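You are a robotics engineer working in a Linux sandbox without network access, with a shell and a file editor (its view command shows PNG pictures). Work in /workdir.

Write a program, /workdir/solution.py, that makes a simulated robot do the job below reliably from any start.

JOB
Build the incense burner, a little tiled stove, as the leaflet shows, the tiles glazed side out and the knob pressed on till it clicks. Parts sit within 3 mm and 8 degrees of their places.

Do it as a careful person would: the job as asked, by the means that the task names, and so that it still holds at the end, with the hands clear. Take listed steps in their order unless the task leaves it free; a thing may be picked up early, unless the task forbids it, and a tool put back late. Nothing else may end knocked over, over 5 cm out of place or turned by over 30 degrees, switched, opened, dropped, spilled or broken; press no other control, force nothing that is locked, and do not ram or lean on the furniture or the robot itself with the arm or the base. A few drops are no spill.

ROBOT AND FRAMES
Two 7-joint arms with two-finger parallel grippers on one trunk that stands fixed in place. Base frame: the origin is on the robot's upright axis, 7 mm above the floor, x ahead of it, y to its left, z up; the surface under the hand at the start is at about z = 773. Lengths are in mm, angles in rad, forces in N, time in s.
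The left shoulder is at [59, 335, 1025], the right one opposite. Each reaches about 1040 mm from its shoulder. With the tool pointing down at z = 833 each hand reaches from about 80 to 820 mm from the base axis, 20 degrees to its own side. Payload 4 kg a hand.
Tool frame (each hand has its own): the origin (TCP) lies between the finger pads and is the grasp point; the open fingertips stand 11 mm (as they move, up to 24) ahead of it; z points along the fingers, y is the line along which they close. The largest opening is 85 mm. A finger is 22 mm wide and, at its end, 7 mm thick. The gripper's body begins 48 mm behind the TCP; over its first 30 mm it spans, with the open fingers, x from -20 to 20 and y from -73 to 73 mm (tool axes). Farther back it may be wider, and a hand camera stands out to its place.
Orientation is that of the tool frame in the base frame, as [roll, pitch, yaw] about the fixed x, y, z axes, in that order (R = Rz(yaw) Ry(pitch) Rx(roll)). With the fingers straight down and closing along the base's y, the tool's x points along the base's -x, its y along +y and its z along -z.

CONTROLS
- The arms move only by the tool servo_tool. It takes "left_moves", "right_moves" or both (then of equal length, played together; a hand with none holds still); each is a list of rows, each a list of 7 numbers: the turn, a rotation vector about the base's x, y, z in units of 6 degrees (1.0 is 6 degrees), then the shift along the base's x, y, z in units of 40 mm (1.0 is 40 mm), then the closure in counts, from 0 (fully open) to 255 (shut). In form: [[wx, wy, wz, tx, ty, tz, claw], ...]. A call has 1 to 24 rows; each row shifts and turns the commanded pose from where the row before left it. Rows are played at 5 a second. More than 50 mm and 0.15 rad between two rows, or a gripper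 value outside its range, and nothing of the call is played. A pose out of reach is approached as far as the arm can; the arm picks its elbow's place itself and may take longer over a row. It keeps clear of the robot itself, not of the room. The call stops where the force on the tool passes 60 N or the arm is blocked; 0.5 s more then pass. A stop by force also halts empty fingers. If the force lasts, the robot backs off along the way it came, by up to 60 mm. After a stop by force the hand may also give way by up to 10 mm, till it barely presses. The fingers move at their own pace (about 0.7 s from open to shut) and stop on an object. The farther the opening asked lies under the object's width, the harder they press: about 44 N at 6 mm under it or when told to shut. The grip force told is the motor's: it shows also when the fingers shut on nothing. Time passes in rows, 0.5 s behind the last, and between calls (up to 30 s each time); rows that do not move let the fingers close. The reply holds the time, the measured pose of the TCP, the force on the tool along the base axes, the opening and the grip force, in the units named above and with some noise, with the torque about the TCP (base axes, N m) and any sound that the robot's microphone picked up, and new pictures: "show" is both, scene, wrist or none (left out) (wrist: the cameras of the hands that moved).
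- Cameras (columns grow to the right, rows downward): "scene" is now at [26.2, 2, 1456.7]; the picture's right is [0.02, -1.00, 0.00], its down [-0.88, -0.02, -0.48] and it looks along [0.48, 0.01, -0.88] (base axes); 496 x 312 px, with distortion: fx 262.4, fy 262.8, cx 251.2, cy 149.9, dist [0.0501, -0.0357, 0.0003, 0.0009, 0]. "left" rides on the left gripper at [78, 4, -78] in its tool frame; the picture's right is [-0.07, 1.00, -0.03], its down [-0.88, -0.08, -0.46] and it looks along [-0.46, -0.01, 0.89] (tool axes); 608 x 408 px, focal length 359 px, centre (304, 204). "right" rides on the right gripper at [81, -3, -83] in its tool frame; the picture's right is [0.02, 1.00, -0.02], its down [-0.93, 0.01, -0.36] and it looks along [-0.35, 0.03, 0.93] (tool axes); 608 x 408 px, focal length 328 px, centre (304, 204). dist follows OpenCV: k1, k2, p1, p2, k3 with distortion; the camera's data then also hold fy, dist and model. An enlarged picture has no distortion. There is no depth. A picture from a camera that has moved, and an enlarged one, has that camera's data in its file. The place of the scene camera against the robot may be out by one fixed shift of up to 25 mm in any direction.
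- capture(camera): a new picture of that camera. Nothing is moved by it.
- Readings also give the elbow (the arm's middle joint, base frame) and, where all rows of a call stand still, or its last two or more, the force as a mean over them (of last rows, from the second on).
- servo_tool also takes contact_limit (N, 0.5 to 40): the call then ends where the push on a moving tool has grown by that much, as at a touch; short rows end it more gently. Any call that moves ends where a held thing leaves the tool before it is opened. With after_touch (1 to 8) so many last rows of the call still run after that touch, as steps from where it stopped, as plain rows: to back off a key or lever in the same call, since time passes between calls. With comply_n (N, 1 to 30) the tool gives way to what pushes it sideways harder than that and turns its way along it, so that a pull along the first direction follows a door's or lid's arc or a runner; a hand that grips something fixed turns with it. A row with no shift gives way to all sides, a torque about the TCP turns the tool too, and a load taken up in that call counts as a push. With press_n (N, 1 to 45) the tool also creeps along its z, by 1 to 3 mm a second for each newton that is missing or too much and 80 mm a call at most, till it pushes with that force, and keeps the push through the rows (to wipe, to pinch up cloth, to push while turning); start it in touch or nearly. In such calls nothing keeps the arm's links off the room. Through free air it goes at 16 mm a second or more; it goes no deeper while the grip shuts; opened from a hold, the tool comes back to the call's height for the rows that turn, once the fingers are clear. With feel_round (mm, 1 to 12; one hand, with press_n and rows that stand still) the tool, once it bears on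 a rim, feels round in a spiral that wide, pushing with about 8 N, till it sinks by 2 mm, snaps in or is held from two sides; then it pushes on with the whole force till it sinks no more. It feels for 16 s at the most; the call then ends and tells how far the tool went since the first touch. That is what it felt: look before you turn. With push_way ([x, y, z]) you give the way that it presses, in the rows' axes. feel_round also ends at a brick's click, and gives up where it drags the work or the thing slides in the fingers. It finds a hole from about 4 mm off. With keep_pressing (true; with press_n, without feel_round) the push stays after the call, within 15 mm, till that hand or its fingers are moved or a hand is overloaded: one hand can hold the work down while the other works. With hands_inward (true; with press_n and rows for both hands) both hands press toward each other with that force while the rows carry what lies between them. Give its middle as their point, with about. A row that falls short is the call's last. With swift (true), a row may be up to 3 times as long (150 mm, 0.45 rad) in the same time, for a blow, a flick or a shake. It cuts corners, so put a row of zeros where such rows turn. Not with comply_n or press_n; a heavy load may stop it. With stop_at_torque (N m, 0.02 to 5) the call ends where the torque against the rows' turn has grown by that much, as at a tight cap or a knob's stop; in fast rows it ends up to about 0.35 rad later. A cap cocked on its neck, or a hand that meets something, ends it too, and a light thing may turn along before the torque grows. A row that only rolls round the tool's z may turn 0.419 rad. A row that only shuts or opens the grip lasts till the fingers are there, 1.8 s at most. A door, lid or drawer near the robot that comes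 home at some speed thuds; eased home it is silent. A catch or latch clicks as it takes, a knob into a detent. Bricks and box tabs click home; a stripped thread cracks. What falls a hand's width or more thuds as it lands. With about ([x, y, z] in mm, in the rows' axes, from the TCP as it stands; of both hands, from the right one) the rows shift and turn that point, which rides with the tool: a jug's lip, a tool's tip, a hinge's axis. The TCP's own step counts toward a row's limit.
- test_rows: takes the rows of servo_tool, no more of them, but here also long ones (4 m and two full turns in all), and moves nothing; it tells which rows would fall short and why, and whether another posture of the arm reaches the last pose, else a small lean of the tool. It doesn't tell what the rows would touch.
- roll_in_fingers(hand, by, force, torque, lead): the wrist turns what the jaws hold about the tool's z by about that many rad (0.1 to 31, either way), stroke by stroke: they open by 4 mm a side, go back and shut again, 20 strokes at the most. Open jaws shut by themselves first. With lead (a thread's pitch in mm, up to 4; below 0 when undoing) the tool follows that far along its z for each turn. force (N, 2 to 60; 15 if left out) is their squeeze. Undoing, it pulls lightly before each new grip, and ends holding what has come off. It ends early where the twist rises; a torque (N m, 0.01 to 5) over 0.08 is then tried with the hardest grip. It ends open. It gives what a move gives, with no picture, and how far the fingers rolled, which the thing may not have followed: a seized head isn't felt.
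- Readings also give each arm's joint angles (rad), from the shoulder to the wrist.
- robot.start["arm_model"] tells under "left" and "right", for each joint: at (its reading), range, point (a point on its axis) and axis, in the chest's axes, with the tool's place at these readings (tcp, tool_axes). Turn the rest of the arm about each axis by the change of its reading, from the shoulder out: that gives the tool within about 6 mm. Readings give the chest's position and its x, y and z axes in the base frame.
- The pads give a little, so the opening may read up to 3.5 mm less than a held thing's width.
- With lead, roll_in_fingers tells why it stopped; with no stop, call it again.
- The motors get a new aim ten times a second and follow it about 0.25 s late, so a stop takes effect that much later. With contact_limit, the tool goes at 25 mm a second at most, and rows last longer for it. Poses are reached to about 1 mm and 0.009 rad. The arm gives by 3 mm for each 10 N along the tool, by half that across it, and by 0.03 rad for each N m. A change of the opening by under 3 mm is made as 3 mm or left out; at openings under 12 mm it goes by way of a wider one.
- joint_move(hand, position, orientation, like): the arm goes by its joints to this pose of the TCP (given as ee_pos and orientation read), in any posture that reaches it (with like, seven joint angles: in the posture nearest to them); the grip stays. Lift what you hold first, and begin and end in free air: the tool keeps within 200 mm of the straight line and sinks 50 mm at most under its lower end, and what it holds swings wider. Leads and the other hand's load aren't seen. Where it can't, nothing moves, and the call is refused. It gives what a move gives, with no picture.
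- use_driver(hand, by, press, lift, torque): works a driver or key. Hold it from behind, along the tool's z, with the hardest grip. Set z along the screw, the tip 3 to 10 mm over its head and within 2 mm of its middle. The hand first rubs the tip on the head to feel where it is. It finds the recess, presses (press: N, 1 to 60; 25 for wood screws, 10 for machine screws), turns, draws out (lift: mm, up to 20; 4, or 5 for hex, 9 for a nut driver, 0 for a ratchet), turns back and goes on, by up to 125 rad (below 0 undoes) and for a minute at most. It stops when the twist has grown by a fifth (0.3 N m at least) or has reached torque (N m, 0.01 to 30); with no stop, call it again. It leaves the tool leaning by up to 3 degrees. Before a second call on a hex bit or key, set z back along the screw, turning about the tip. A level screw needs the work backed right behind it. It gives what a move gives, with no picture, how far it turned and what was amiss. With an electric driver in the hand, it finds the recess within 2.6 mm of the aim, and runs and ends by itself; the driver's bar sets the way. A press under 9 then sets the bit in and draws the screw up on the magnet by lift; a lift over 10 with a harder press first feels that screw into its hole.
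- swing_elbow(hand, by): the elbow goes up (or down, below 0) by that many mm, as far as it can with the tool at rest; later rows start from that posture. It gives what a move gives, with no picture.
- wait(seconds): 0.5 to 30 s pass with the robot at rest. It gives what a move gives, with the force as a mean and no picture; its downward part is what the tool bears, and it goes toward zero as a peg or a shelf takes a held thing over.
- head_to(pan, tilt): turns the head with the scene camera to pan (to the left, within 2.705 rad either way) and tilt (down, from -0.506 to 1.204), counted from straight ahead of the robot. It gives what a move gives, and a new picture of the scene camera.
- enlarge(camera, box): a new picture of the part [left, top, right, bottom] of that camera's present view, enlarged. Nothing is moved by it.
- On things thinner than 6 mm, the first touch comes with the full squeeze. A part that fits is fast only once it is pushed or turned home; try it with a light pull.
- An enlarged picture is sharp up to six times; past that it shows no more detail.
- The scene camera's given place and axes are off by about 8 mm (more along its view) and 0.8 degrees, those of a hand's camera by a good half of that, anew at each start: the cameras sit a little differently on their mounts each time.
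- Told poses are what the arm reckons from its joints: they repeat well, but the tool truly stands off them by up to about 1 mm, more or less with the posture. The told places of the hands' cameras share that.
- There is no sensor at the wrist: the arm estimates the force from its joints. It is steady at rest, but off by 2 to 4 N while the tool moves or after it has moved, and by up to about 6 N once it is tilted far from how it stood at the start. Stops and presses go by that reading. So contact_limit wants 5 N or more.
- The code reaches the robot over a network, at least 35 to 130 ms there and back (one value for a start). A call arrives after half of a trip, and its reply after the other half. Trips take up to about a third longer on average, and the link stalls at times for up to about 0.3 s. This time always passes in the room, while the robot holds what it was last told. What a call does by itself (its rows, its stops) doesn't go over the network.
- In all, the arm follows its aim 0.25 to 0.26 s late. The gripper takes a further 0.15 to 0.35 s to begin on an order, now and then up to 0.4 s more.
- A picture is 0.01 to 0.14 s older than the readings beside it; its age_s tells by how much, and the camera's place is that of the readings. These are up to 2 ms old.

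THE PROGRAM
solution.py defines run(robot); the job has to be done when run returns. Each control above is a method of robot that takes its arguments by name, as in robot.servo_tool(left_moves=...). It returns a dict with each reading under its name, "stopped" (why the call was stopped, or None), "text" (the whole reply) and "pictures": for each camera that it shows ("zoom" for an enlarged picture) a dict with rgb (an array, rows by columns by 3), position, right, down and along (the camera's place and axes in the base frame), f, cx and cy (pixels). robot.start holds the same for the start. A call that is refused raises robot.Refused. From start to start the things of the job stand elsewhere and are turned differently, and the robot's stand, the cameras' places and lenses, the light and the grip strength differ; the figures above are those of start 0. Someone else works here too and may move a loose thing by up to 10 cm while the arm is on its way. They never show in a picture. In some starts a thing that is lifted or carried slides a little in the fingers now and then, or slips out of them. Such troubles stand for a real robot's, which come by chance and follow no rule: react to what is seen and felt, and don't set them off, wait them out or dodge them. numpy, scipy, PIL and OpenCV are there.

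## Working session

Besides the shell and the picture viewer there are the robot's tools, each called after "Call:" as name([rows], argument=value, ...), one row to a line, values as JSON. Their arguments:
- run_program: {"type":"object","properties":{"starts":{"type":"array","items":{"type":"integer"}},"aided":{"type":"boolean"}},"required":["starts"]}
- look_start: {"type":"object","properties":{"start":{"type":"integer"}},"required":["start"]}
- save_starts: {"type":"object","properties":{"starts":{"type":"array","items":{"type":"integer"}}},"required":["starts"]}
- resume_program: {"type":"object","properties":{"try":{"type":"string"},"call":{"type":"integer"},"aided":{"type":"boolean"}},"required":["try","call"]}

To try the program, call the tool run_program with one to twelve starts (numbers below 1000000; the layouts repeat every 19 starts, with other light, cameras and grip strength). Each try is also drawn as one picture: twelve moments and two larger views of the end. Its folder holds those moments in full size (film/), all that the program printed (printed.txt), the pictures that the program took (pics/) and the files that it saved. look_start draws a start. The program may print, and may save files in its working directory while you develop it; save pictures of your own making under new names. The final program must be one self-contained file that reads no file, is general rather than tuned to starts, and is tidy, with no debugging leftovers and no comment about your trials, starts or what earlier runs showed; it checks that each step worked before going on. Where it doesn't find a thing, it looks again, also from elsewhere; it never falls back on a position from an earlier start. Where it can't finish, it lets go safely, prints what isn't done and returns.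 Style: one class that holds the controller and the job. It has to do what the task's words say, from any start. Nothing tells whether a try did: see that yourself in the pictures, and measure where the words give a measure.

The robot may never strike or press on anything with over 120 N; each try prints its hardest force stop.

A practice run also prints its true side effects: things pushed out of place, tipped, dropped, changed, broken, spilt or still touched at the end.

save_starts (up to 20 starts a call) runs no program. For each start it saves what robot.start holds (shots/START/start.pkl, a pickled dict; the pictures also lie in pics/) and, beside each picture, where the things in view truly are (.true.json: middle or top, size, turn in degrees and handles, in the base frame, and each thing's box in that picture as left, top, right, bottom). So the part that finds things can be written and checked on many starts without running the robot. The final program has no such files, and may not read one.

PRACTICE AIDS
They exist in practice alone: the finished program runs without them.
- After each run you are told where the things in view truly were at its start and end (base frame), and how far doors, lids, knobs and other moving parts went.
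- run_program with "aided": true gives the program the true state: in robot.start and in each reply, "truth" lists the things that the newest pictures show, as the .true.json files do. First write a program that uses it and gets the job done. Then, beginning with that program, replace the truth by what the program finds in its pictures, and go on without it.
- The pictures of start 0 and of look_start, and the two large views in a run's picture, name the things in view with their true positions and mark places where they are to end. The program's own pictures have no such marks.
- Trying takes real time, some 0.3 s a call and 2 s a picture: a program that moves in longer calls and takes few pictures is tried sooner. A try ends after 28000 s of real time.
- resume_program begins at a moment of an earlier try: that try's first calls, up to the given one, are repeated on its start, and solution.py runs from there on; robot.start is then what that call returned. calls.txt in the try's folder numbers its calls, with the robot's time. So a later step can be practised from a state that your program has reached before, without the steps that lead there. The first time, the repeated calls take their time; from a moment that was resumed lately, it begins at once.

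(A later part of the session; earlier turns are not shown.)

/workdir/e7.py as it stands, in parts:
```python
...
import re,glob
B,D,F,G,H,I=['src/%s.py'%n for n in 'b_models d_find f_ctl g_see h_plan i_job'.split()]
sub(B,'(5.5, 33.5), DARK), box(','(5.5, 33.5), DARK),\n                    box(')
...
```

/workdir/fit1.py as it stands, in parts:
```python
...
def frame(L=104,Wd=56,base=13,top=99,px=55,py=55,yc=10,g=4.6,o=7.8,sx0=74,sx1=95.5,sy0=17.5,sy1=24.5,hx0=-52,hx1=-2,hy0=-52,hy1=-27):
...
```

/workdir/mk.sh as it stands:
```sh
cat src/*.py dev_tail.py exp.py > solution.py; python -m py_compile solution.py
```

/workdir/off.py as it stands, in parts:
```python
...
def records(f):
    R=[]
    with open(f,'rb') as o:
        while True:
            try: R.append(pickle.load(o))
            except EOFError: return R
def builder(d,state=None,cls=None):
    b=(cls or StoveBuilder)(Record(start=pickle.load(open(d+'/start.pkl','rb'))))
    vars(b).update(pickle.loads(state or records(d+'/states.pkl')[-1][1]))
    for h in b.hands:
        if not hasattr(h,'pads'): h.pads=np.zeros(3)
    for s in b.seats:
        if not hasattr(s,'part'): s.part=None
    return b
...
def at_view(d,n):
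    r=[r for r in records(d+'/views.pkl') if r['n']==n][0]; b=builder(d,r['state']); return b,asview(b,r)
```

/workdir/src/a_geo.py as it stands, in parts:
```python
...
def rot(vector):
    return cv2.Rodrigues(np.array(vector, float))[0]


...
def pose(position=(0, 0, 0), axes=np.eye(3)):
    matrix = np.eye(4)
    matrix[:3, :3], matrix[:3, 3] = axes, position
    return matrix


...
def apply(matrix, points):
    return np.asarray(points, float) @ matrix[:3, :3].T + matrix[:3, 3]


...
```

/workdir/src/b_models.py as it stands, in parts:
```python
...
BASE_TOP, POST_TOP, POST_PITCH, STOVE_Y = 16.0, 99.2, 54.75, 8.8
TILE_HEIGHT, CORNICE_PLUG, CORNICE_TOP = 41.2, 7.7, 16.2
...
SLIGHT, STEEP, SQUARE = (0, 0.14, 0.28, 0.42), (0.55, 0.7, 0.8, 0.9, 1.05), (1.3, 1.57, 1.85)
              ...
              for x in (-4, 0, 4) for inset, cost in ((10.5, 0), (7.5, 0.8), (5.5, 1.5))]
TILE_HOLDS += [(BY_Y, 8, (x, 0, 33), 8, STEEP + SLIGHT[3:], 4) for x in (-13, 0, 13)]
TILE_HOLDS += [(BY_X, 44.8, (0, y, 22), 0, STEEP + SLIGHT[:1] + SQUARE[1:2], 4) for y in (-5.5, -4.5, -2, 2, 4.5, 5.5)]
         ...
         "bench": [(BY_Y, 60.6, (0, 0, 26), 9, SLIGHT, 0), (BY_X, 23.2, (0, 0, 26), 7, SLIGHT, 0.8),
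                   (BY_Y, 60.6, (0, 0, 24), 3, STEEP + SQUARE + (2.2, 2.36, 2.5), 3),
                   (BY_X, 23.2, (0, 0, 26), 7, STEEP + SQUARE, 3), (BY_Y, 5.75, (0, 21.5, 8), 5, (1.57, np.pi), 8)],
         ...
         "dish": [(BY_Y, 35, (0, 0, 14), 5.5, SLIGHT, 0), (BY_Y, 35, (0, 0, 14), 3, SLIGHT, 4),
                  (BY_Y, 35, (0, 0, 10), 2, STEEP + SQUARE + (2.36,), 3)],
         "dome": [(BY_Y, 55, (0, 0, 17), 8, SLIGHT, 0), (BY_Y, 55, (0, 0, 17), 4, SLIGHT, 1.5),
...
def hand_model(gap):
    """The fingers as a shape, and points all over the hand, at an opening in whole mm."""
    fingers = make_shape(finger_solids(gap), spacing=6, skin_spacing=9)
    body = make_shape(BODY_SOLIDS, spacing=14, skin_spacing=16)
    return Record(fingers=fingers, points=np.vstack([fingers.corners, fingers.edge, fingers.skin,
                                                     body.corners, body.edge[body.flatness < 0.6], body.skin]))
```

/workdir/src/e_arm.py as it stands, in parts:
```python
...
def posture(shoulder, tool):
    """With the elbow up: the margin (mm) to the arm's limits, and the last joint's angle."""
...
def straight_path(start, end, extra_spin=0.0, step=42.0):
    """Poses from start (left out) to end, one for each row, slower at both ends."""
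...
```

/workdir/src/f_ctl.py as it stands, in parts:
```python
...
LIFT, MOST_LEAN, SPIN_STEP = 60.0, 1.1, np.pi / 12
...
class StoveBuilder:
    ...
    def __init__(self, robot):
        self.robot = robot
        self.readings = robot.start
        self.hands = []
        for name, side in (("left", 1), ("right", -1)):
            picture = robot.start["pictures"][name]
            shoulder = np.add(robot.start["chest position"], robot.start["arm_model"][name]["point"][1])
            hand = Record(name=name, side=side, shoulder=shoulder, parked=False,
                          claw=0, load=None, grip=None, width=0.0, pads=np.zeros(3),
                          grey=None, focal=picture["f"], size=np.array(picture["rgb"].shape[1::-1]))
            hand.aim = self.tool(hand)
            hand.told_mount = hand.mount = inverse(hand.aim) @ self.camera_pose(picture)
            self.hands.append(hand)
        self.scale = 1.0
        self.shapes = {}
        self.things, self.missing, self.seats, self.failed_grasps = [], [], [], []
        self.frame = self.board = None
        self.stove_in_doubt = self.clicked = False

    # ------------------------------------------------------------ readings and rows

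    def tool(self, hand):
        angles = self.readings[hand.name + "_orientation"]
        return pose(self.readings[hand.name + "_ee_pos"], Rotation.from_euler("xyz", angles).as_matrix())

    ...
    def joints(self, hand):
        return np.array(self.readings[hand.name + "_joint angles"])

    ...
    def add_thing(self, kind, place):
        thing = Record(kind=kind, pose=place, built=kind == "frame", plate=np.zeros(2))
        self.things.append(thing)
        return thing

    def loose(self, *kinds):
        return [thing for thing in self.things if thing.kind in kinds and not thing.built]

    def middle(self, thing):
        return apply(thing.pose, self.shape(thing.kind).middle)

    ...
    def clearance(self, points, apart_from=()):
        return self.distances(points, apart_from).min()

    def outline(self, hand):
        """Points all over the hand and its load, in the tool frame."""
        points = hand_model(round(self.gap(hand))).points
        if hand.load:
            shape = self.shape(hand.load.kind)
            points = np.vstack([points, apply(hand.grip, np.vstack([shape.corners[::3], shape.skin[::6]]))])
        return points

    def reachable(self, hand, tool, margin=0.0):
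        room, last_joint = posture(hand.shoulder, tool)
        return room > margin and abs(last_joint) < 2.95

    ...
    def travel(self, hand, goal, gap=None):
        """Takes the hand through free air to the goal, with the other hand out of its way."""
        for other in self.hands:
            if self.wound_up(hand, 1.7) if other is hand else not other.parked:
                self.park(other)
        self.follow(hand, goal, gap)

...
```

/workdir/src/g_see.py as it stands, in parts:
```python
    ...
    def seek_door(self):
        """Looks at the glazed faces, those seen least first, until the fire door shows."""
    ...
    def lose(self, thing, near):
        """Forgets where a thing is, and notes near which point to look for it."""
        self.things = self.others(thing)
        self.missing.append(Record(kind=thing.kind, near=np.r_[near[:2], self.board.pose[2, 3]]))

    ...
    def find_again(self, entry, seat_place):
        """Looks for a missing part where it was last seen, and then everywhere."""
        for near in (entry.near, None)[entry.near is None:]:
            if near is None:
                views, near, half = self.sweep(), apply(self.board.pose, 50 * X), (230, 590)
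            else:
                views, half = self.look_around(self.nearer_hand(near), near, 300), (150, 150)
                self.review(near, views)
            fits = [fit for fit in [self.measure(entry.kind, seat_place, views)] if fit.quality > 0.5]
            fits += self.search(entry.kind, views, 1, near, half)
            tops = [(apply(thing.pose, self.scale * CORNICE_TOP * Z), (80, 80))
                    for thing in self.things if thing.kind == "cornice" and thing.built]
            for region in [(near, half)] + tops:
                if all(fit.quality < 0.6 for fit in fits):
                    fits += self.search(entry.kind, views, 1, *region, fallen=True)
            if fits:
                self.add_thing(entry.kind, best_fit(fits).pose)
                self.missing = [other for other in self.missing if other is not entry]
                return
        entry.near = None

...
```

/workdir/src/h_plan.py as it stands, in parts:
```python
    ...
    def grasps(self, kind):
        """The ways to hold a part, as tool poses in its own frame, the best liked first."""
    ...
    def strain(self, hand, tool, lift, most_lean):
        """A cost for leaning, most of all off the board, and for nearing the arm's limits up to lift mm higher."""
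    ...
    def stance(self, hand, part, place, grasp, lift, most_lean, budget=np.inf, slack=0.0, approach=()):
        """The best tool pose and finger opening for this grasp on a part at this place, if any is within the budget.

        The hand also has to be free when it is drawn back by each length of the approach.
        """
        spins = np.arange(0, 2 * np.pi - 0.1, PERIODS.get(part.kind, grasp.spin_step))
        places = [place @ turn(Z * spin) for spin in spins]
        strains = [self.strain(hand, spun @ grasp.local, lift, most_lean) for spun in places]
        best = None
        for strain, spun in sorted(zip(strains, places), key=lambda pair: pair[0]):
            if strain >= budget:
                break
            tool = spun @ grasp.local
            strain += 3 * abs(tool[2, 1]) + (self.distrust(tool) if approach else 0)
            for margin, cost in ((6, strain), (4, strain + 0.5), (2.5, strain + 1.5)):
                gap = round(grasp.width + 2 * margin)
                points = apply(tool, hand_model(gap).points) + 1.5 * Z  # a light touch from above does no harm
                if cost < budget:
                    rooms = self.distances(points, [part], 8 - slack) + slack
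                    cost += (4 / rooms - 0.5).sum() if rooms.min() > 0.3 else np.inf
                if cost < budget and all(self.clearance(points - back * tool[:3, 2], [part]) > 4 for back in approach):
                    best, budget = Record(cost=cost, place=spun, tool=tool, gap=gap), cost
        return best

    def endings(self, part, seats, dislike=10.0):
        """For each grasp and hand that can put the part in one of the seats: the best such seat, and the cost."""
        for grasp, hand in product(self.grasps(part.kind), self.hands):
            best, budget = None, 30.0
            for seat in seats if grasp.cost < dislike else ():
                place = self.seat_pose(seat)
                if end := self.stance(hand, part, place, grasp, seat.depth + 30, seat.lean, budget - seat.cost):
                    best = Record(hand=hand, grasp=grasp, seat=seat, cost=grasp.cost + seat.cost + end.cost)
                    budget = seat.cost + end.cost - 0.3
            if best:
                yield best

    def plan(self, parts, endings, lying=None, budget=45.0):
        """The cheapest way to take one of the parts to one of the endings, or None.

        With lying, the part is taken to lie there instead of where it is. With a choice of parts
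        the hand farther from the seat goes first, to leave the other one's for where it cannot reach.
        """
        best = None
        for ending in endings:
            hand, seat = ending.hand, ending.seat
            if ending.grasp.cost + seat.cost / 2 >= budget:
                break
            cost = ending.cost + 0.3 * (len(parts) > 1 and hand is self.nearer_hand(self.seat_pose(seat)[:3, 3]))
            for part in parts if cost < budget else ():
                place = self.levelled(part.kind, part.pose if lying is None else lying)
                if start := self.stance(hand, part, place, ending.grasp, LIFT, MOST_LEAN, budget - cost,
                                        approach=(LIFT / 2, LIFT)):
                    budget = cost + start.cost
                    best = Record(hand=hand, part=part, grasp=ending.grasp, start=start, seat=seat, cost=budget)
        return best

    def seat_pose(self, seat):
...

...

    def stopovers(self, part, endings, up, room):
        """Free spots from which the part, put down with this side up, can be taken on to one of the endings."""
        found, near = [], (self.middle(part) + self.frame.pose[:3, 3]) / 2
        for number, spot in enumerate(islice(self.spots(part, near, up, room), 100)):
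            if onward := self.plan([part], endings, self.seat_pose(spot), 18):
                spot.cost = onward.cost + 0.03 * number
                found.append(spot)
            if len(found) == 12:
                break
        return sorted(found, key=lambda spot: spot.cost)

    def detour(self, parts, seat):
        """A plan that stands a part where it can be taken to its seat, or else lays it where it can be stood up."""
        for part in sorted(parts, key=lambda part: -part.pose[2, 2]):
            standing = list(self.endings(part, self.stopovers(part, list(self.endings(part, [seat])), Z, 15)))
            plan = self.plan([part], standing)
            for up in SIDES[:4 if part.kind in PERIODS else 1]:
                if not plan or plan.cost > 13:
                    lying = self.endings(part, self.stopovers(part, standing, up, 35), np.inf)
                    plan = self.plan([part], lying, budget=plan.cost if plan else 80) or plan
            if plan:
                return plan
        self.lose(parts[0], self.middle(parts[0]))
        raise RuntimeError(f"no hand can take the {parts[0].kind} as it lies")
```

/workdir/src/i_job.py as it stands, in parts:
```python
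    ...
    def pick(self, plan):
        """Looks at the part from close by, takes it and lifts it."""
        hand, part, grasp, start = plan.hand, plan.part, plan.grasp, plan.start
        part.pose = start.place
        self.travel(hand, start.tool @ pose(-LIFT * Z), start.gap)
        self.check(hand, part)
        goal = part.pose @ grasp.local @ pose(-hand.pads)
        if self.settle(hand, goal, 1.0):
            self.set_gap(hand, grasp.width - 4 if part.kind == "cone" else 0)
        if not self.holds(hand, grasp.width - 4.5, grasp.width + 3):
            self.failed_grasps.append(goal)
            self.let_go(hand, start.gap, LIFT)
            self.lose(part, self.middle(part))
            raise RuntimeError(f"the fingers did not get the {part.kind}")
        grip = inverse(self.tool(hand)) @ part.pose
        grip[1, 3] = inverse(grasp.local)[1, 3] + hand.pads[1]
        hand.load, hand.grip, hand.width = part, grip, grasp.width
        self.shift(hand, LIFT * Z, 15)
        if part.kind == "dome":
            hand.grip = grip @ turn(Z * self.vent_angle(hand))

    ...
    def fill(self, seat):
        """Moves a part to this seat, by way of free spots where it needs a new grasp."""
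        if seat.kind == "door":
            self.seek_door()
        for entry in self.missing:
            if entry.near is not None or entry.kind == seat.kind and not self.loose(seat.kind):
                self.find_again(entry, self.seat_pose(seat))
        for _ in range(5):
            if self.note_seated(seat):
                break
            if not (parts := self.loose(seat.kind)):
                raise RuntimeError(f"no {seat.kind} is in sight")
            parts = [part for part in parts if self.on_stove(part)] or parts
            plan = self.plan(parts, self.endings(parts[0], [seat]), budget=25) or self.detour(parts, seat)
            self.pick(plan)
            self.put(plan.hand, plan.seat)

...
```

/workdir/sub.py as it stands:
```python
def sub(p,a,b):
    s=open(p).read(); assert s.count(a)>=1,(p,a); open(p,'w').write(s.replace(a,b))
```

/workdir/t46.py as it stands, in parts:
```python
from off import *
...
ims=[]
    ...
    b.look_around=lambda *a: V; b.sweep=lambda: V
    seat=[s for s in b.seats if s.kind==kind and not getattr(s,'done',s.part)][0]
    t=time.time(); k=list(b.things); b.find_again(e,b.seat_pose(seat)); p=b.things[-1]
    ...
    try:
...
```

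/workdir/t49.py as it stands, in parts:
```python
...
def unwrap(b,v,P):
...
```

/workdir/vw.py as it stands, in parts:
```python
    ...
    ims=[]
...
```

View /workdir/tmp/a.png

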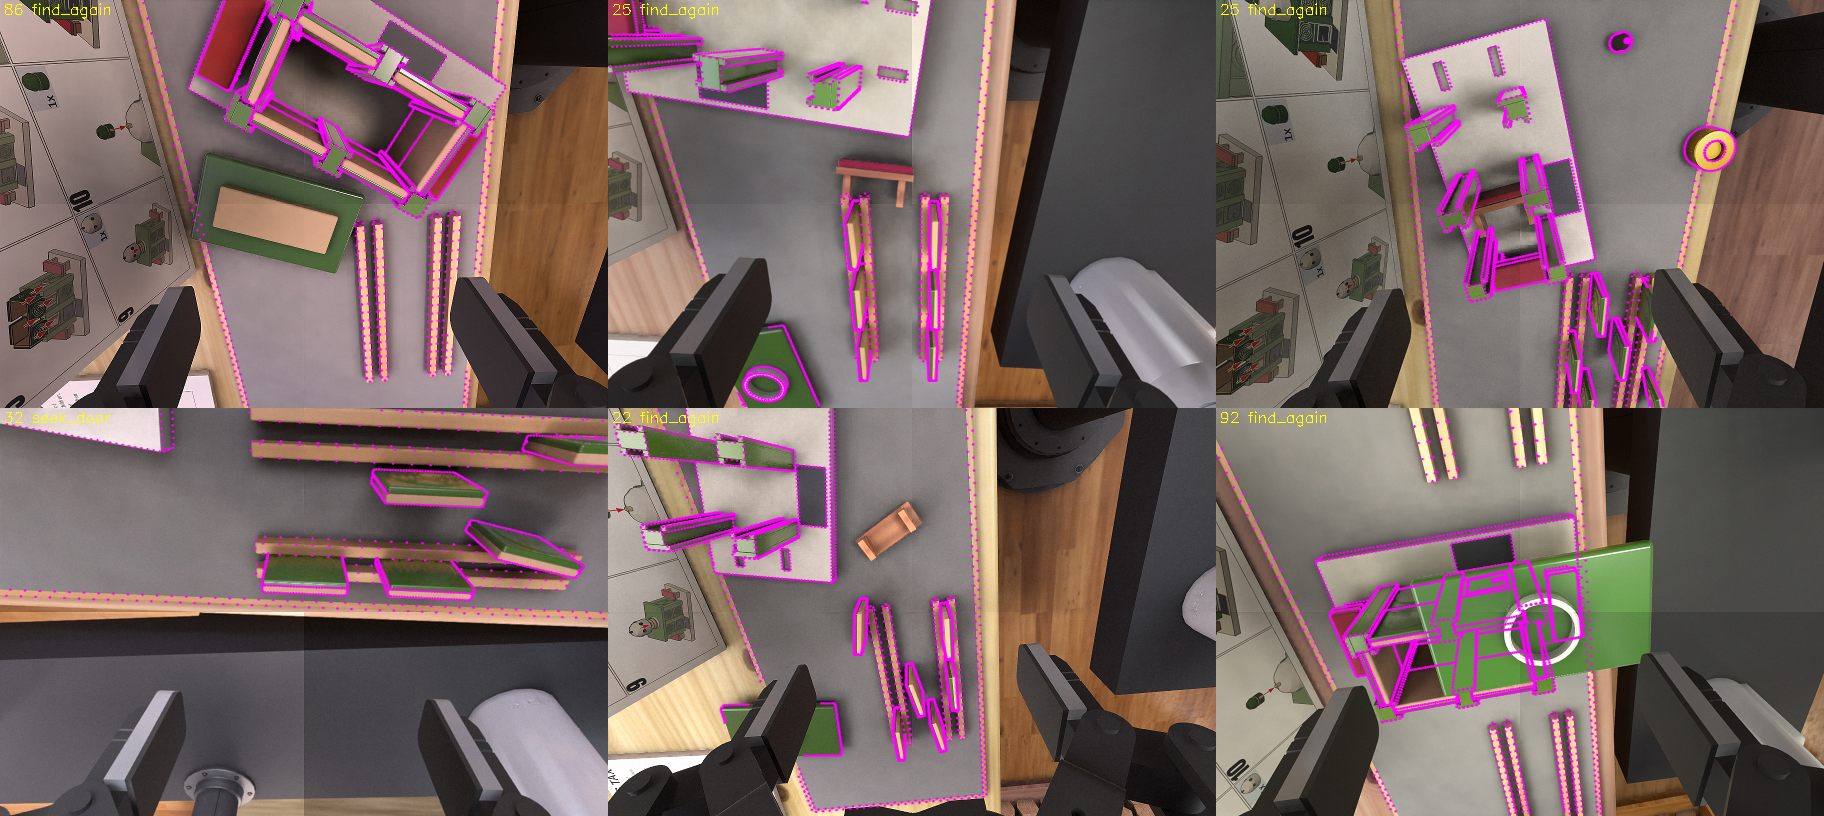

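```bash
cd /workdir && for d in runs/01[3-9]_*; do [ -f $d/log.txt ] && echo -n "${d#runs/}:$(grep -c '^DROP' $d/log.txt)/$(grep -c '!! fill.*slipped' $d/log.txt)/$(grep '= sight_load' $d/log.txt | awk '$3>2.7' | wc -l) "; done; echo; cat > t52.py <<'E'
from off import *
np.set_printoptions(precision=2,suppress=True,linewidth=200)
d='runs/019_start60'; S=records(d+'/states.pkl'); b=builder(d,S[-2][1]); seat=b.seats[1]
pl=b.detour(b.loose('bench'),seat); h=pl.hand; goal=pl.start.tool@pose(-LIFT*Z)
print(h.name,pl.cost,goal,posture(h.shoulder,pl.start.tool),[np.round(posture(h.shoulder,pose(Z*u)@goal),1) for u in (0,40,80,120,160)],b.joints(h),h.aim[:3,3])
for hh in (0,60,120,180):
  for sp in (0,-2*np.pi,2*np.pi):
    g=pose(Z*hh)@goal; s=pose(Z*max(0,g[2,3]-h.aim[2,3]))@h.aim
    P=straight_path(s,g,sp); r=np.array([posture(h.shoulder,t) for t in P])
    print(hh,round(sp),r[:,0].min().round(),np.unwrap(r[:,1])[[0,-1]],min(b.clearance(apply(t,b.outline(h))) for t in P).round())
E
python t52.py
```

```text
013_start0:0/0/3 013_start1:0/0/0 013_start2:0/0/0 013_start3:0/0/0 013_start4:0/0/3 013_start5:0/1/0 013_start6:0/0/0 013_start7:0/0/0 013_start8:0/0/0 015_start20:0/0/0 015_start21:0/0/3 015_start24:0/0/1 015_start25:0/1/4 015_start26:0/0/2 015_start27:0/0/1 016_start19:0/0/0 016_start22:0/0/0 016_start23:0/0/0 016_start45:0/0/0 016_start46:0/0/0 017_start38:5/5/0 017_start41:5/5/3 017_start42:1/1/0 017_start64:3/3/1 017_start65:4/4/3 018_start39:6/6/0 018_start40:3/3/2 018_start43:4/4/0 018_start44:1/1/0 018_start57:4/4/0 018_start61:6/6/0 019_start58:3/3/3 019_start60:1/1/0 019_start62:1/1/0 019_start63:1/1/1 019_start83:1/1/0 019_start84:3/3/1 
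left 9.136633913998892 [[  -0.78   -0.07    0.62  311.83]
 [  -0.05    1.      0.04 -323.34]
 [  -0.62    0.     -0.78  860.87]
 [   0.      0.      0.      1.  ]] (np.float64(7.322160957628412), np.float64(-1.3428518522023456)) [array([-29.9,  -1.4]), array([-29.9,  -1.4]), array([-29.9,  -1.5]), array([-29.9,  -1.5]), array([-29.9,  -1.6])] [-0.09  0.21  0.59  1.62 -0.12  1.34  2.53] [ 389.8  535.5 1054.8]
0 0 -30.0 [-2.1  -1.36] 25.0
0 -6 -30.0 [-2.17 -7.64] 18.0
0 6 -30.0 [-2.04  4.92] 24.0
60 0 -30.0 [-2.1  -1.45] 30.0
60 -6 -30.0 [-2.17 -7.73] 30.0
60 6 -30.0 [-2.04  4.84] 30.0
120 0 -30.0 [-2.1  -1.55] 30.0
120 -6 -30.0 [-2.17 -7.83] 30.0
120 6 -30.0 [-2.04  4.74] 30.0
180 0 -30.0 [-2.1  -1.68] 30.0
180 -6 -30.0 [-2.17 -7.96] 30.0
180 6 -30.0 [-2.04  4.61] 30.0
```

```bash
cd /workdir && cat > e8.py <<'E'
from sub import sub
B,D,F,G,H,I=['src/%s.py'%n for n in 'b_models d_find f_ctl g_see h_plan i_job'.split()]
sub(H,'''            tool = spun @ grasp.local
''','''            tool = spun @ grasp.local
            if not all(self.reachable(hand, tool @ pose(-back * Z)) for back in approach):
                continue
''')
sub(H,'The hand also has to be free when','The hand also has to be free and in reach when')
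sub(I,'''        self.travel(hand, start.tool @ pose(-LIFT * Z), start.gap)
''','''        try:
            self.travel(hand, start.tool @ pose(-LIFT * Z), start.gap)
        except RuntimeError:
            self.failed_grasps.append(start.tool)
            raise
''')
sub(B,'for x in (-13, 0, 13)]','for x in (-22, -13, 0, 13, 22)]')
sub(B,'STEEP + SLIGHT[3:], 4)','STEEP + SLIGHT[3:], 4 + 0.005 * x ** 2)')
sub(G,'''            tops = [(apply(thing.pose, self.scale * CORNICE_TOP * Z), (80, 80))
                    for thing in self.things if thing.kind == "cornice" and thing.built]
            for region in [(near, half)] + tops:
''','''            for region in (near, half), (stove_top, (90, 90)):
''')
sub(G,'''        for near in (entry.near, None)[entry.near is None:]:
''','''        stove_top = apply(self.frame.pose, self.scale * np.array([0, STOVE_Y, POST_TOP - CORNICE_PLUG + CORNICE_TOP]))
        for near in [None] if entry.near is None else [entry.near, None]:
''')
sub(I,'''        if seat.kind == "door":
            self.seek_door()
        for entry in self.missing:
            if entry.near is not None or entry.kind == seat.kind and not self.loose(seat.kind):
                self.find_again(entry, self.seat_pose(seat))
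''','''        for entry in self.missing:
            if entry.near is not None or not self.loose(seat.kind):
                self.find_again(entry, self.seat_pose(seat))
        if seat.kind == "door":
            self.seek_door()
''')
sub(H,'def stopovers(self, part, endings, up, room):','def stopovers(self, part, endings, up, room, budget=18.0):')
sub(H,'self.seat_pose(spot), 18):','self.seat_pose(spot), budget):')
sub(H,'''or else lays it where it can be stood up."""
''','''or else lays it where it can be stood up.

        A part that lies upside down in a tight place is first taken to where it can be laid on its side.
        """
''')
sub(H,'''            if plan:
                return plan
''','''            if not plan and part.pose[2, 2] < -0.5:
                lying = list(self.endings(part, self.stopovers(part, standing, X, 35)))
                upturned = self.endings(part, self.stopovers(part, lying, -Z, 35, 35), np.inf, 50)
                plan = self.plan([part], upturned, budget=80)
            if plan:
                return plan
''')
sub(H,'def endings(self, part, seats, dislike=10.0):','def endings(self, part, seats, dislike=10.0, most_cost=30.0):')
sub(H,'best, budget = None, 30.0','best, budget = None, most_cost')
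sub(B,'STEEP + SQUARE + (2.36,), 3)]','STEEP + SQUARE + (2.36, np.pi), 3)]')
sub(B,'(2.2, 2.36, 2.5), 3)','(2.2, 2.36, 2.5, np.pi), 3)')
E
python e8.py; grep -A3 "^ find_again" runs/019_start63/log.txt | grep view | head -1; sed -i "s/not getattr(s,'done',s.part)/not getattr(s,'done',s.part)/" t46.py; python t46.py 019_start83:22:bench 019_start84:92:cornice 019_start63:43:door 019_start60:25:bench; python t52.py | head -4
```

```text
   view 43 find_again
019_start83:22:bench q0.72 [439.46 208.88 816.23] [-0. -0. -1.] 9.3s
    right free spot cost 20.5 w58.7 [0.   0.   6.58] [-0.  0.  1.] 5.7s
019_start84:92:cornice q0.89 [298.05  91.76 888.75] [-0. -0.  1.] 41.5s
    left cornice cost 0.0 w42.7 [ 0.    0.   38.76] [ 0.  0. -1.] 0.1s
019_start63:43:door q0.65 [384.76  15.13 795.81] [-0.  0.  1.] 26.5s
    no hand can take the door as it lies 20.6s
019_start60:25:bench q0.77 [328.44 204.48 810.1 ] [ 0.96 -0.01 -0.28] 13.2s
    right free spot cost 14.1 w60.5 [-15.51   0.    19.53] [0.96 0.   0.28] 3.6s
left 9.781084691898359 [[  -0.87   -0.07    0.5   321.26]
 [  -0.06    1.      0.03 -322.68]
 [  -0.5     0.     -0.87  867.27]
 [   0.      0.      0.      1.  ]] (np.float64(38.553162277967886), np.float64(-1.4835713714277343)) [array([17.8, -1.5]), array([17.8, -1.6]), array([17.8, -1.6]), array([ 6.1, -1.7]), array([-7.7, -1.8])] [-0.09  0.21  0.59  1.62 -0.12  1.34  2.53] [ 389.8  535.5 1054.8]
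```

```bash
cd /workdir && cat > t53.py <<'E'
from off import *
np.set_printoptions(precision=2,suppress=True,linewidth=200)
b,v=at_view('runs/019_start63',43); p=b.add_thing('door',pose([384.76,15.13,795.81],rot(Z*np.radians(-150.4))))
R=[]
for g in b.grasps('door'):
    T=p.pose@g.local; pts=apply(T,hand_model(round(g.width+5)).points)+1.5*Z
    R.append((b.clearance(pts,[p]),[round(b.strain(h,T,60,1.1),1) for h in b.hands],g.local[:3,3],g.local[:3,2],g.cost))
for r in sorted(R,key=lambda r:-r[0])[:8]: print(r)
E
python t53.py; python vw.py 019_start63 43 44 45
```

```text
(np.float64(-1.2135991035801013), [np.float64(1.8), np.float64(2.8)], array([24.14,  0.  , 46.63]), array([-0.64,  0.  , -0.76]), 6.1049999999999995)
(np.float64(-1.2135991035801013), [np.float64(1.0), np.float64(1.0)], array([24.14, -0.  , 46.63]), array([-0.64,  0.  , -0.76]), 6.1049999999999995)
(np.float64(-1.2276748642163753), [np.float64(3.2), inf], array([34.58,  0.  , 45.48]), array([-0.72,  0.  , -0.7 ]), 7.68)
(np.float64(-1.2276748642164321), [np.float64(2.1), inf], array([34.58, -0.  , 45.48]), array([-0.72,  0.  , -0.7 ]), 7.68)
(np.float64(-1.3139408769464396), [inf, inf], array([35.69,  0.  , 44.22]), array([-0.78,  0.  , -0.62]), 7.68)
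(np.float64(-1.3139408769464396), [inf, inf], array([35.69, -0.  , 44.22]), array([-0.78,  0.  , -0.62]), 7.68)
(np.float64(-1.396854692131832), [np.float64(3.3), inf], array([26.48, -0.  , 44.22]), array([-0.78,  0.  , -0.62]), 6.1049999999999995)
(np.float64(-1.4460339637286452), [np.float64(4.6), inf], array([26.48,  0.  , 44.22]), array([-0.78,  0.  , -0.62]), 6.1049999999999995)
```

View /workdir/tmp/a.png

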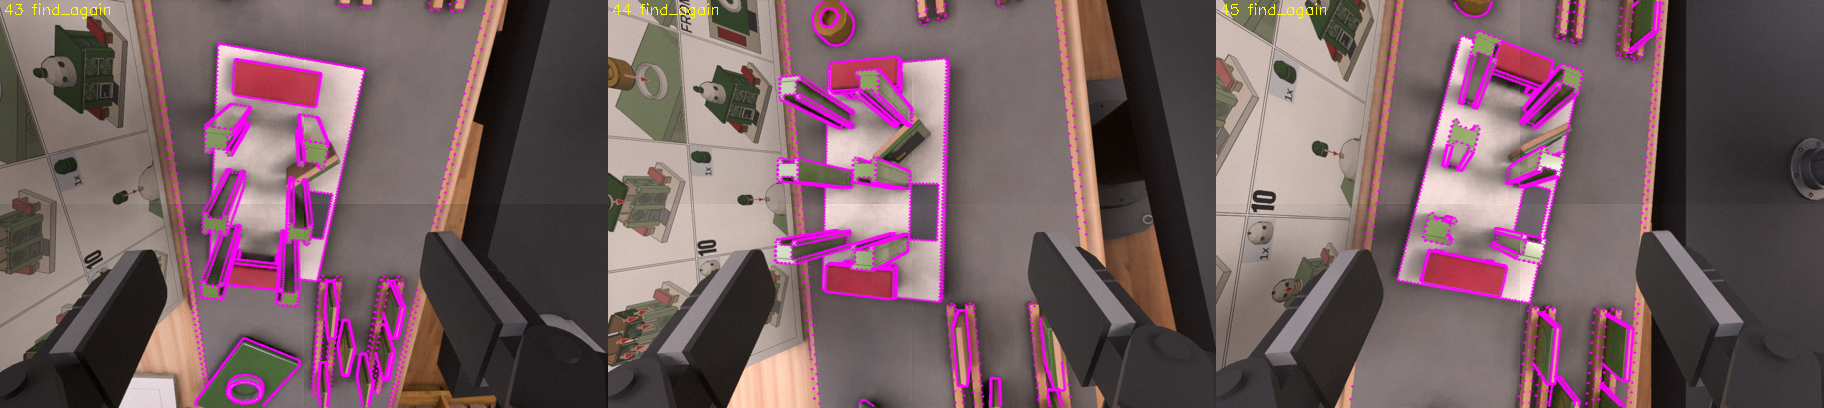

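```bash
cd /workdir && cat > e9.py <<'E'
from sub import sub
B,D,F,G,H,I=['src/%s.py'%n for n in 'b_models d_find f_ctl g_see h_plan i_job'.split()]
sub(B,'for x in (-22, -13, 0, 13, 22)]','for x in (-13, 0, 13)]')
sub(B,'STEEP + SLIGHT[3:], 4 + 0.005 * x ** 2)','STEEP + SLIGHT[3:], 4)')
sub(F,'''        self.stove_in_doubt = self.clicked = False
''','''        self.stove_in_doubt = self.clicked = False
        self.brush = 0.0  # how far the fingers may brush other things aside to get at a part
''')
sub(H,'''                                        approach=(LIFT / 2, LIFT)):''','''                                        self.brush if lying is None else 0, (LIFT / 2, LIFT)):''')
sub(H,'''                if cost < budget and all(self.clearance(points - back * tool[:3, 2], [part]) > 4 for back in approach):
''','''                if cost < budget and all(self.clearance(points - back * tool[:3, 2], [part]) > 4 - 2 * slack
                                         for back in approach):
''')
sub(H,'''        self.lose(parts[0], self.middle(parts[0]))
''','''        self.brush = 2.5
        self.lose(parts[0], self.middle(parts[0]))
''')
sub(I,'hand.load, hand.grip, hand.width = part, grip, grasp.width','hand.load, hand.grip, hand.width, self.brush = part, grip, grasp.width, 0.0')
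sub('t46.py',"    try:\n","    b.brush=2.5\n    try:\n")
E
python e9.py; python t46.py 019_start63:43:door 019_start62:25:bench 017_start64:90:tile; sh mk.sh
```

```text
019_start63:43:door q0.65 [384.76  15.13 795.81] [-0.  0.  1.] 26.7s
    right free spot cost 9.9 w45.8 [ 0.    5.63 44.65] [ 0.  0. -1.] 8.9s
019_start62:25:bench q0.84 [566.7   91.21 809.51] [ 1. -0. -0.] 14.7s
    right free spot cost 24.0 w5.5 [-20.18  20.65   7.7 ] [ 1.  0. -0.] 5.4s
017_start64:90:tile q0.56 [533.03 185.19 813.12] [-0.07  0.98 -0.21] 31.3s
    no hand can take the tile as it lies 21.2s
```

Call:
run_program(starts=[59,60,63,76,83,84])

```text
start 59: the program ran to its end; ended at 371 s after 237 calls; force stops 0; side effects: kachel bench was dropped, not set down; picture: runs/020_start59/film.png
truly, at the start (base frame, mm): model stove frame middle [473.0, 27.0, 829.0], turned -102.0 degrees; model bench middle [335.0, 424.0, 796.0], turned -141.0 degrees; model bench middle [495.0, -289.0, 796.0], turned -111.0 degrees; fire door tile middle [383.0, 172.0, 800.0], turned 95.0 degrees; stove tile middle [309.0, 233.0, 800.0], turned 95.0 degrees; stove tile middle [303.0, 300.0, 800.0], turned 95.0 degrees; stove tile middle [341.0, -149.0, 800.0], turned 95.0 degrees; stove tile middle [347.0, -216.0, 800.0], turned 95.0 degrees; stove tile middle [371.0, -272.0, 800.0], turned 96.0 degrees; stove tile middle [314.0, 166.0, 800.0], turned 95.0 degrees; stove tile middle [355.0, 247.0, 800.0], turned -76.0 degrees; stove tile middle [372.0, 306.0, 800.0], turned 95.0 degrees; stove tile middle [381.0, -139.0, 800.0], turned 114.0 degrees; stove tile middle [416.0, -210.0, 800.0], turned 95.0 degrees; stove tile middle [422.0, -277.0, 800.0], turned 95.0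 degrees; stove cornice middle [521.0, 285.0, 791.0], turned 25.0 degrees
truly, at the end (base frame, mm): model stove frame middle [473.0, 27.0, 829.0], turned -102.0 degrees; model bench middle [335.0, 424.0, 796.0], turned -141.0 degrees; model bench middle [490.0, 107.0, 807.0], turned 5.0 degrees; fire door tile middle [383.0, 172.0, 800.0], turned 95.0 degrees; stove tile middle [309.0, 233.0, 800.0], turned 95.0 degrees; stove tile middle [303.0, 300.0, 800.0], turned 95.0 degrees; stove tile middle [341.0, -149.0, 800.0], turned 95.0 degrees; stove tile middle [347.0, -216.0, 800.0], turned 95.0 degrees; stove tile middle [314.0, 166.0, 800.0], turned 95.0 degrees; stove tile middle [355.0, 247.0, 800.0], turned -76.0 degrees; stove tile middle [372.0, 306.0, 800.0], turned 95.0 degrees; stove tile middle [381.0, -139.0, 800.0], turned 114.0 degrees; stove tile middle [416.0, -210.0, 800.0], turned 95.0 degrees; stove cornice middle [521.0, 285.0, 791.0], turned 25.0 degrees; incense dish middle [304.0, -144.0, 788.0], turned -69.0 degrees; incense cone middle [317.0, 17.0, 791.0], turned -16.0 degrees
the bench slipped from the right hand
the fingers did not get the bench
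the fingers did not get the bench
the fingers did not get the bench
no hand can take the bench as it lies
the fingers did not get the bench
Not done: left bench, right bench, lower front left door, lower front right tile, lower right tile, lower back right tile, lower back left tile, lower left tile, upper front left tile, upper front right tile, upper right tile, upper back right tile, upper back left tile, upper left tile, cornice, dish, cone, dome, knob, pressing the knob home

start 60: the program ran to its end; ended at 1202 s after 733 calls; force stops 0; side effects: none; picture: runs/020_start60/film.png
truly, at the start (base frame, mm): model stove frame middle [400.0, 83.0, 839.0], turned 175.0 degrees; model bench middle [251.0, 436.0, 807.0], turned -144.0 degrees; model bench middle [310.0, -301.0, 807.0], turned -85.0 degrees; fire door tile middle [302.0, -149.0, 811.0], turned -86.0 degrees; stove tile middle [269.0, 295.0, 811.0], turned 94.0 degrees; stove tile middle [264.0, 361.0, 811.0], turned 94.0 degrees; stove tile middle [297.0, -82.0, 811.0], turned 94.0 degrees; stove tile middle [274.0, 229.0, 811.0], turned -86.0 degrees; stove tile middle [307.0, -215.0, 811.0], turned 94.0 degrees; stove tile middle [342.0, 234.0, 811.0], turned 94.0 degrees; stove tile middle [337.0, 300.0, 811.0], turned 94.0 degrees; stove tile middle [333.0, 366.0, 811.0], turned 94.0 degrees; stove tile middle [365.0, -77.0, 811.0], turned 94.0 degrees; stove tile middle [370.0, -144.0, 811.0], turned 94.0 degrees; stove tile middle [397.0, -199.0, 811.0], turned 89.0 degrees; stove cornice middle [438.0, 427.0, 802.0], turned -76.0 degrees
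truly, at the end (base frame, mm): model stove frame middle [401.0, 84.0, 839.0], turned 175.0 degrees; model bench middle [316.0, 83.0, 817.0], turned -5.0 degrees; stove tile middle [346.0, 81.0, 826.0], turned -95.0 degrees; stove tile middle [376.0, 105.0, 826.0], turned 175.0 degrees; stove tile middle [425.0, 46.0, 867.0], turned -5.0 degrees; stove tile middle [346.0, 80.0, 867.0], turned -96.0 degrees; stove tile middle [425.0, 46.0, 826.0], turned -5.0 degrees; stove cornice middle [401.0, 74.0, 894.0], turned 175.0 degrees; incense dish middle [400.0, 74.0, 906.0], turned -121.0 degrees; incense cone middle [426.0, 195.0, 797.0], turned 94.0 degrees; stove dome middle [524.0, -278.0, 819.0], turned -51.0 degrees; dome knob middle [482.0, -336.0, 798.0], turned -126.0 degrees; candle lighter trigger button middle [474.0, -467.0, 806.0], slid to -0.0 (shut 0.0, open 3.0); candle lighter middle [483.0, -474.0, 792.0], turned -128.0 degrees; lid middle [595.0, 661.0, 871.0], turned 69.0 degrees; raclette cheese slice middle [366.0, -695.0, 797.0], turned 158.0 degrees
truly, parts that move: candle lighter trigger button slides from 0 (shut) to 3 (open) mm: -0 at the start, -0 to -0 on the way, -0 at the end
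the fingers did not get the bench
the bench slipped from the left hand
the door slipped from the right hand
the dish slipped from the left hand
the cone slipped from the left hand
the cone does not go into its place
the cone is not where it should be
no clear way for the right hand
no clear way for the right hand
no clear way for the right hand
no clear way for the right hand
no clear way for the right hand
Not done: cone, dome, knob, pressing the knob home

start 63: the program ran to its end; ended at 1552 s after 996 calls; force stops 0; side effects: none; picture: runs/020_start63/film.png
truly, at the start (base frame, mm): model stove frame middle [416.0, 38.0, 830.0], turned -102.0 degrees; model bench middle [272.0, 76.0, 797.0], turned -140.0 degrees; model bench middle [283.0, -319.0, 797.0], turned 159.0 degrees; fire door tile middle [342.0, -129.0, 801.0], turned 85.0 degrees; stove tile middle [306.0, 263.0, 801.0], turned 85.0 degrees; stove tile middle [328.0, 314.0, 801.0], turned 86.0 degrees; stove tile middle [273.0, -123.0, 801.0], turned 85.0 degrees; stove tile middle [267.0, -190.0, 801.0], turned 85.0 degrees; stove tile middle [282.0, -243.0, 801.0], turned 74.0 degrees; stove tile middle [370.0, 189.0, 801.0], turned 85.0 degrees; stove tile middle [353.0, 251.0, 801.0], turned 81.0 degrees; stove tile middle [382.0, 325.0, 801.0], turned 85.0 degrees; stove tile middle [300.0, 195.0, 801.0], turned 85.0 degrees; stove tile middle [317.0, -185.0, 801.0], turned 85.0 degrees; stove tile middle [331.0, -264.0, 801.0], turned 85.0 degrees; stove cornice middle [482.0, 317.0, 793.0], turned -126.0 degrees
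truly, at the end (base frame, mm): model stove frame middle [418.0, 39.0, 830.0], turned -102.0 degrees; model bench middle [445.0, 122.0, 808.0], turned -102.0 degrees; model bench middle [409.0, -49.0, 808.0], turned -102.0 degrees; fire door tile middle [405.0, 69.0, 817.0], turned -102.0 degrees; stove tile middle [393.0, 15.0, 817.0], turned -102.0 degrees; stove tile middle [449.0, 4.0, 817.0], turned 79.0 degrees; stove tile middle [460.0, 59.0, 859.0], turned 78.0 degrees; stove tile middle [405.0, 70.0, 859.0], turned -102.0 degrees; stove tile middle [416.0, -19.0, 817.0], turned -12.0 degrees; stove tile middle [394.0, 15.0, 859.0], turned -102.0 degrees; stove cornice middle [427.0, 35.0, 886.0], turned -102.0 degrees; incense dish middle [426.0, 35.0, 899.0], turned 75.0 degrees; stove dome middle [427.0, 35.0, 919.0], turned -43.0 degrees; dome knob middle [427.0, 35.0, 952.0], turned -9.0 degrees; candle lighter trigger button middle [325.0, -578.0, 795.0], slid to -0.0 (shut 0.0, open 3.0); candle lighter middle [335.0, -582.0, 781.0], turned -111.0 degrees
truly, parts that move: candle lighter trigger button slides from 0 (shut) to 3 (open) mm: -0 at the start, -0 to -0 on the way, -0 at the end
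the door slipped from the left hand
the dish slipped from the left hand
the dish is not where it should be
the cone slipped from the left hand
the fingers did not get the cone
the fingers did not get the cone
the dome slipped from the right hand
the knob is not where it should be
The incense burner is built.

start 76: the program ran to its end; ended at 1281 s after 693 calls; force stops 0; side effects: none; picture: runs/020_start76/film.png
truly, at the start (base frame, mm): model stove frame middle [490.0, 16.0, 831.0], turned 161.0 degrees; model bench middle [519.0, 258.0, 798.0], turned -3.0 degrees; model bench middle [590.0, -389.0, 798.0], turned 32.0 degrees; fire door tile middle [395.0, -204.0, 802.0], turned 87.0 degrees; stove tile middle [403.0, 315.0, 802.0], turned 71.0 degrees; stove tile middle [399.0, -137.0, 802.0], turned 87.0 degrees; stove tile middle [417.0, 175.0, 802.0], turned 87.0 degrees; stove tile middle [391.0, -270.0, 802.0], turned 87.0 degrees; stove tile middle [485.0, 171.0, 802.0], turned 87.0 degrees; stove tile middle [462.0, 245.0, 802.0], turned 89.0 degrees; stove tile middle [493.0, 304.0, 802.0], turned 87.0 degrees; stove tile middle [448.0, -136.0, 802.0], turned 78.0 degrees; stove tile middle [464.0, -208.0, 802.0], turned 87.0 degrees; stove tile middle [460.0, -274.0, 802.0], turned 87.0 degrees; stove cornice middle [603.0, 349.0, 794.0], turned 130.0 degrees; incense dish middle [582.0, 163.0, 790.0], turned -166.0 degrees
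truly, at the end (base frame, mm): model stove frame middle [490.0, 16.0, 831.0], turned 161.0 degrees; model bench middle [407.0, 36.0, 809.0], turned -19.0 degrees; model bench middle [568.0, -20.0, 809.0], turned 160.0 degrees; stove tile middle [504.0, -27.0, 818.0], turned -19.0 degrees; stove tile middle [539.0, -11.0, 818.0], turned 71.0 degrees; stove tile middle [453.0, -9.0, 859.0], turned -20.0 degrees; stove tile middle [435.0, 26.0, 859.0], turned -110.0 degrees; stove tile middle [539.0, -10.0, 859.0], turned 70.0 degrees; stove cornice middle [488.0, 8.0, 886.0], turned 161.0 degrees; incense dish middle [488.0, 8.0, 898.0], turned -51.0 degrees; candle lighter trigger button middle [465.0, -574.0, 800.0], slid to -0.0 (shut 0.0, open 3.0); candle lighter middle [478.0, -575.0, 784.0], turned -96.0 degrees; raclette cheese slice middle [404.0, -690.0, 789.0], turned 109.0 degrees; raclette cheese slice middle [415.0, -759.0, 789.0], turned 104.0 degrees; snack board middle [415.0, -759.0, 779.0], turned 103.0 degrees; candle snuffer middle [653.0, -484.0, 789.0], turned -95.0 degrees
truly, parts that move: candle lighter trigger button slides from 0 (shut) to 3 (open) mm: -0 at the start, -0 to -0 on the way, -0 at the end
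the tile slipped from the left hand
the cone slipped from the right hand
no hand can take the cone as it lies
no clear way for the left hand
The incense burner is built.

start 83: the program ran to its end; ended at 1280 s after 813 calls; force stops 0; side effects: none; picture: runs/020_start83/film.png
truly, at the start (base frame, mm): model stove frame middle [532.0, 140.0, 833.0], turned -101.0 degrees; model bench middle [412.0, 257.0, 801.0], turned -61.0 degrees; model bench middle [394.0, -258.0, 801.0], turned 172.0 degrees; fire door tile middle [472.0, -121.0, 805.0], turned 92.0 degrees; stove tile middle [391.0, 372.0, 805.0], turned 92.0 degrees; stove tile middle [411.0, 430.0, 805.0], turned 102.0 degrees; stove tile middle [402.0, 5.0, 805.0], turned 92.0 degrees; stove tile middle [387.0, -59.0, 805.0], turned 88.0 degrees; stove tile middle [406.0, -123.0, 805.0], turned 92.0 degrees; stove tile middle [477.0, 294.0, 805.0], turned 80.0 degrees; stove tile middle [431.0, 377.0, 805.0], turned 102.0 degrees; stove tile middle [455.0, 438.0, 805.0], turned 92.0 degrees; stove tile middle [468.0, 7.0, 805.0], turned 91.0 degrees; stove tile middle [448.0, -62.0, 805.0], turned 94.0 degrees; stove tile middle [393.0, 308.0, 805.0], turned -90.0 degrees; stove cornice middle [593.0, 429.0, 797.0], turned 175.0 degrees
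truly, at the end (base frame, mm): model stove frame middle [532.0, 140.0, 833.0], turned -101.0 degrees; model bench middle [556.0, 219.0, 811.0], turned 79.0 degrees; model bench middle [526.0, 58.0, 811.0], turned 79.0 degrees; fire door tile middle [519.0, 170.0, 820.0], turned -101.0 degrees; stove tile middle [551.0, 191.0, 820.0], turned 170.0 degrees; stove tile middle [572.0, 159.0, 860.0], turned 79.0 degrees; stove tile middle [531.0, 87.0, 860.0], turned -10.0 degrees; stove tile middle [561.0, 108.0, 860.0], turned 80.0 degrees; stove tile middle [531.0, 87.0, 820.0], turned -10.0 degrees; stove tile middle [572.0, 160.0, 820.0], turned 79.0 degrees; stove tile middle [551.0, 191.0, 860.0], turned 169.0 degrees; stove tile middle [510.0, 118.0, 820.0], turned -101.0 degrees; stove tile middle [520.0, 170.0, 860.0], turned -101.0 degrees; stove tile middle [510.0, 118.0, 860.0], turned -101.0 degrees; stove tile middle [562.0, 108.0, 820.0], turned 79.0 degrees; stove cornice middle [542.0, 140.0, 886.0], turned 79.0 degrees
the bench slipped from the left hand
the tile slipped from the left hand
the dish slipped from the right hand
the cone does not go into its place
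The incense burner is built.

start 84: the program ran to its end; ended at 1311 s after 867 calls; force stops 0; side effects: kachel cornice is still touched; kachel cornice was dropped, not set down; picture: runs/020_start84/film.png
truly, at the start (base frame, mm): model stove frame middle [351.0, 112.0, 842.0], turned 4.0 degrees; model bench middle [358.0, 461.0, 811.0], turned 68.0 degrees; model bench middle [465.0, -322.0, 802.0], turned -1.0 degrees; fire door tile middle [343.0, 416.0, 814.0], turned -84.0 degrees; stove tile middle [261.0, 350.0, 814.0], turned 94.0 degrees; stove tile middle [266.0, 286.0, 814.0], turned 94.0 degrees; stove tile middle [287.0, -15.0, 814.0], turned 94.0 degrees; stove tile middle [292.0, -79.0, 814.0], turned 94.0 degrees; stove tile middle [296.0, -143.0, 814.0], turned 94.0 degrees; stove tile middle [355.0, 286.0, 814.0], turned 107.0 degrees; stove tile middle [307.0, 356.0, 814.0], turned 101.0 degrees; stove tile middle [236.0, 417.0, 814.0], turned -84.0 degrees; stove tile middle [353.0, -10.0, 814.0], turned 94.0 degrees; stove tile middle [357.0, -74.0, 814.0], turned 93.0 degrees; stove tile middle [362.0, -138.0, 814.0], turned 94.0 degrees; stove cornice middle [431.0, 344.0, 806.0], turned -171.0 degrees
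truly, at the end (base frame, mm): model stove frame middle [353.0, 112.0, 842.0], turned 4.0 degrees; model bench middle [433.0, 127.0, 821.0], turned -175.0 degrees; model bench middle [275.0, 115.0, 823.0], turned 4.0 degrees; stove tile middle [376.0, 150.0, 869.0], turned -175.0 degrees; stove tile middle [381.0, 96.0, 869.0], turned 5.0 degrees; stove tile middle [405.0, 125.0, 830.0], turned 94.0 degrees; stove tile middle [299.0, 117.0, 869.0], turned 95.0 degrees; stove tile middle [300.0, 117.0, 830.0], turned -85.0 degrees; stove tile middle [324.0, 145.0, 869.0], turned -175.0 degrees; stove tile middle [405.0, 125.0, 869.0], turned 94.0 degrees; stove tile middle [328.0, 92.0, 869.0], turned 4.0 degrees; stove cornice middle [139.0, 50.0, 752.0], turned 134.0 degrees; incense dish middle [255.0, -185.0, 801.0], turned -3.0 degrees; stove dome middle [510.0, -181.0, 822.0], turned 154.0 degrees; dome knob middle [327.0, -130.0, 802.0], turned 147.0 degrees; raclette cheese slice middle [368.0, -567.0, 802.0], turned 105.0 degrees
the bench slipped from the left hand
the tile slipped from the left hand
no hand can take the tile as it lies
the cornice slipped from the left hand
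no cornice is in sight
no cornice is in sight
no cornice is in sight
no cornice is in sight
no cornice is in sight
Not done: cornice, dish, cone, dome, knob, pressing the knob home
```

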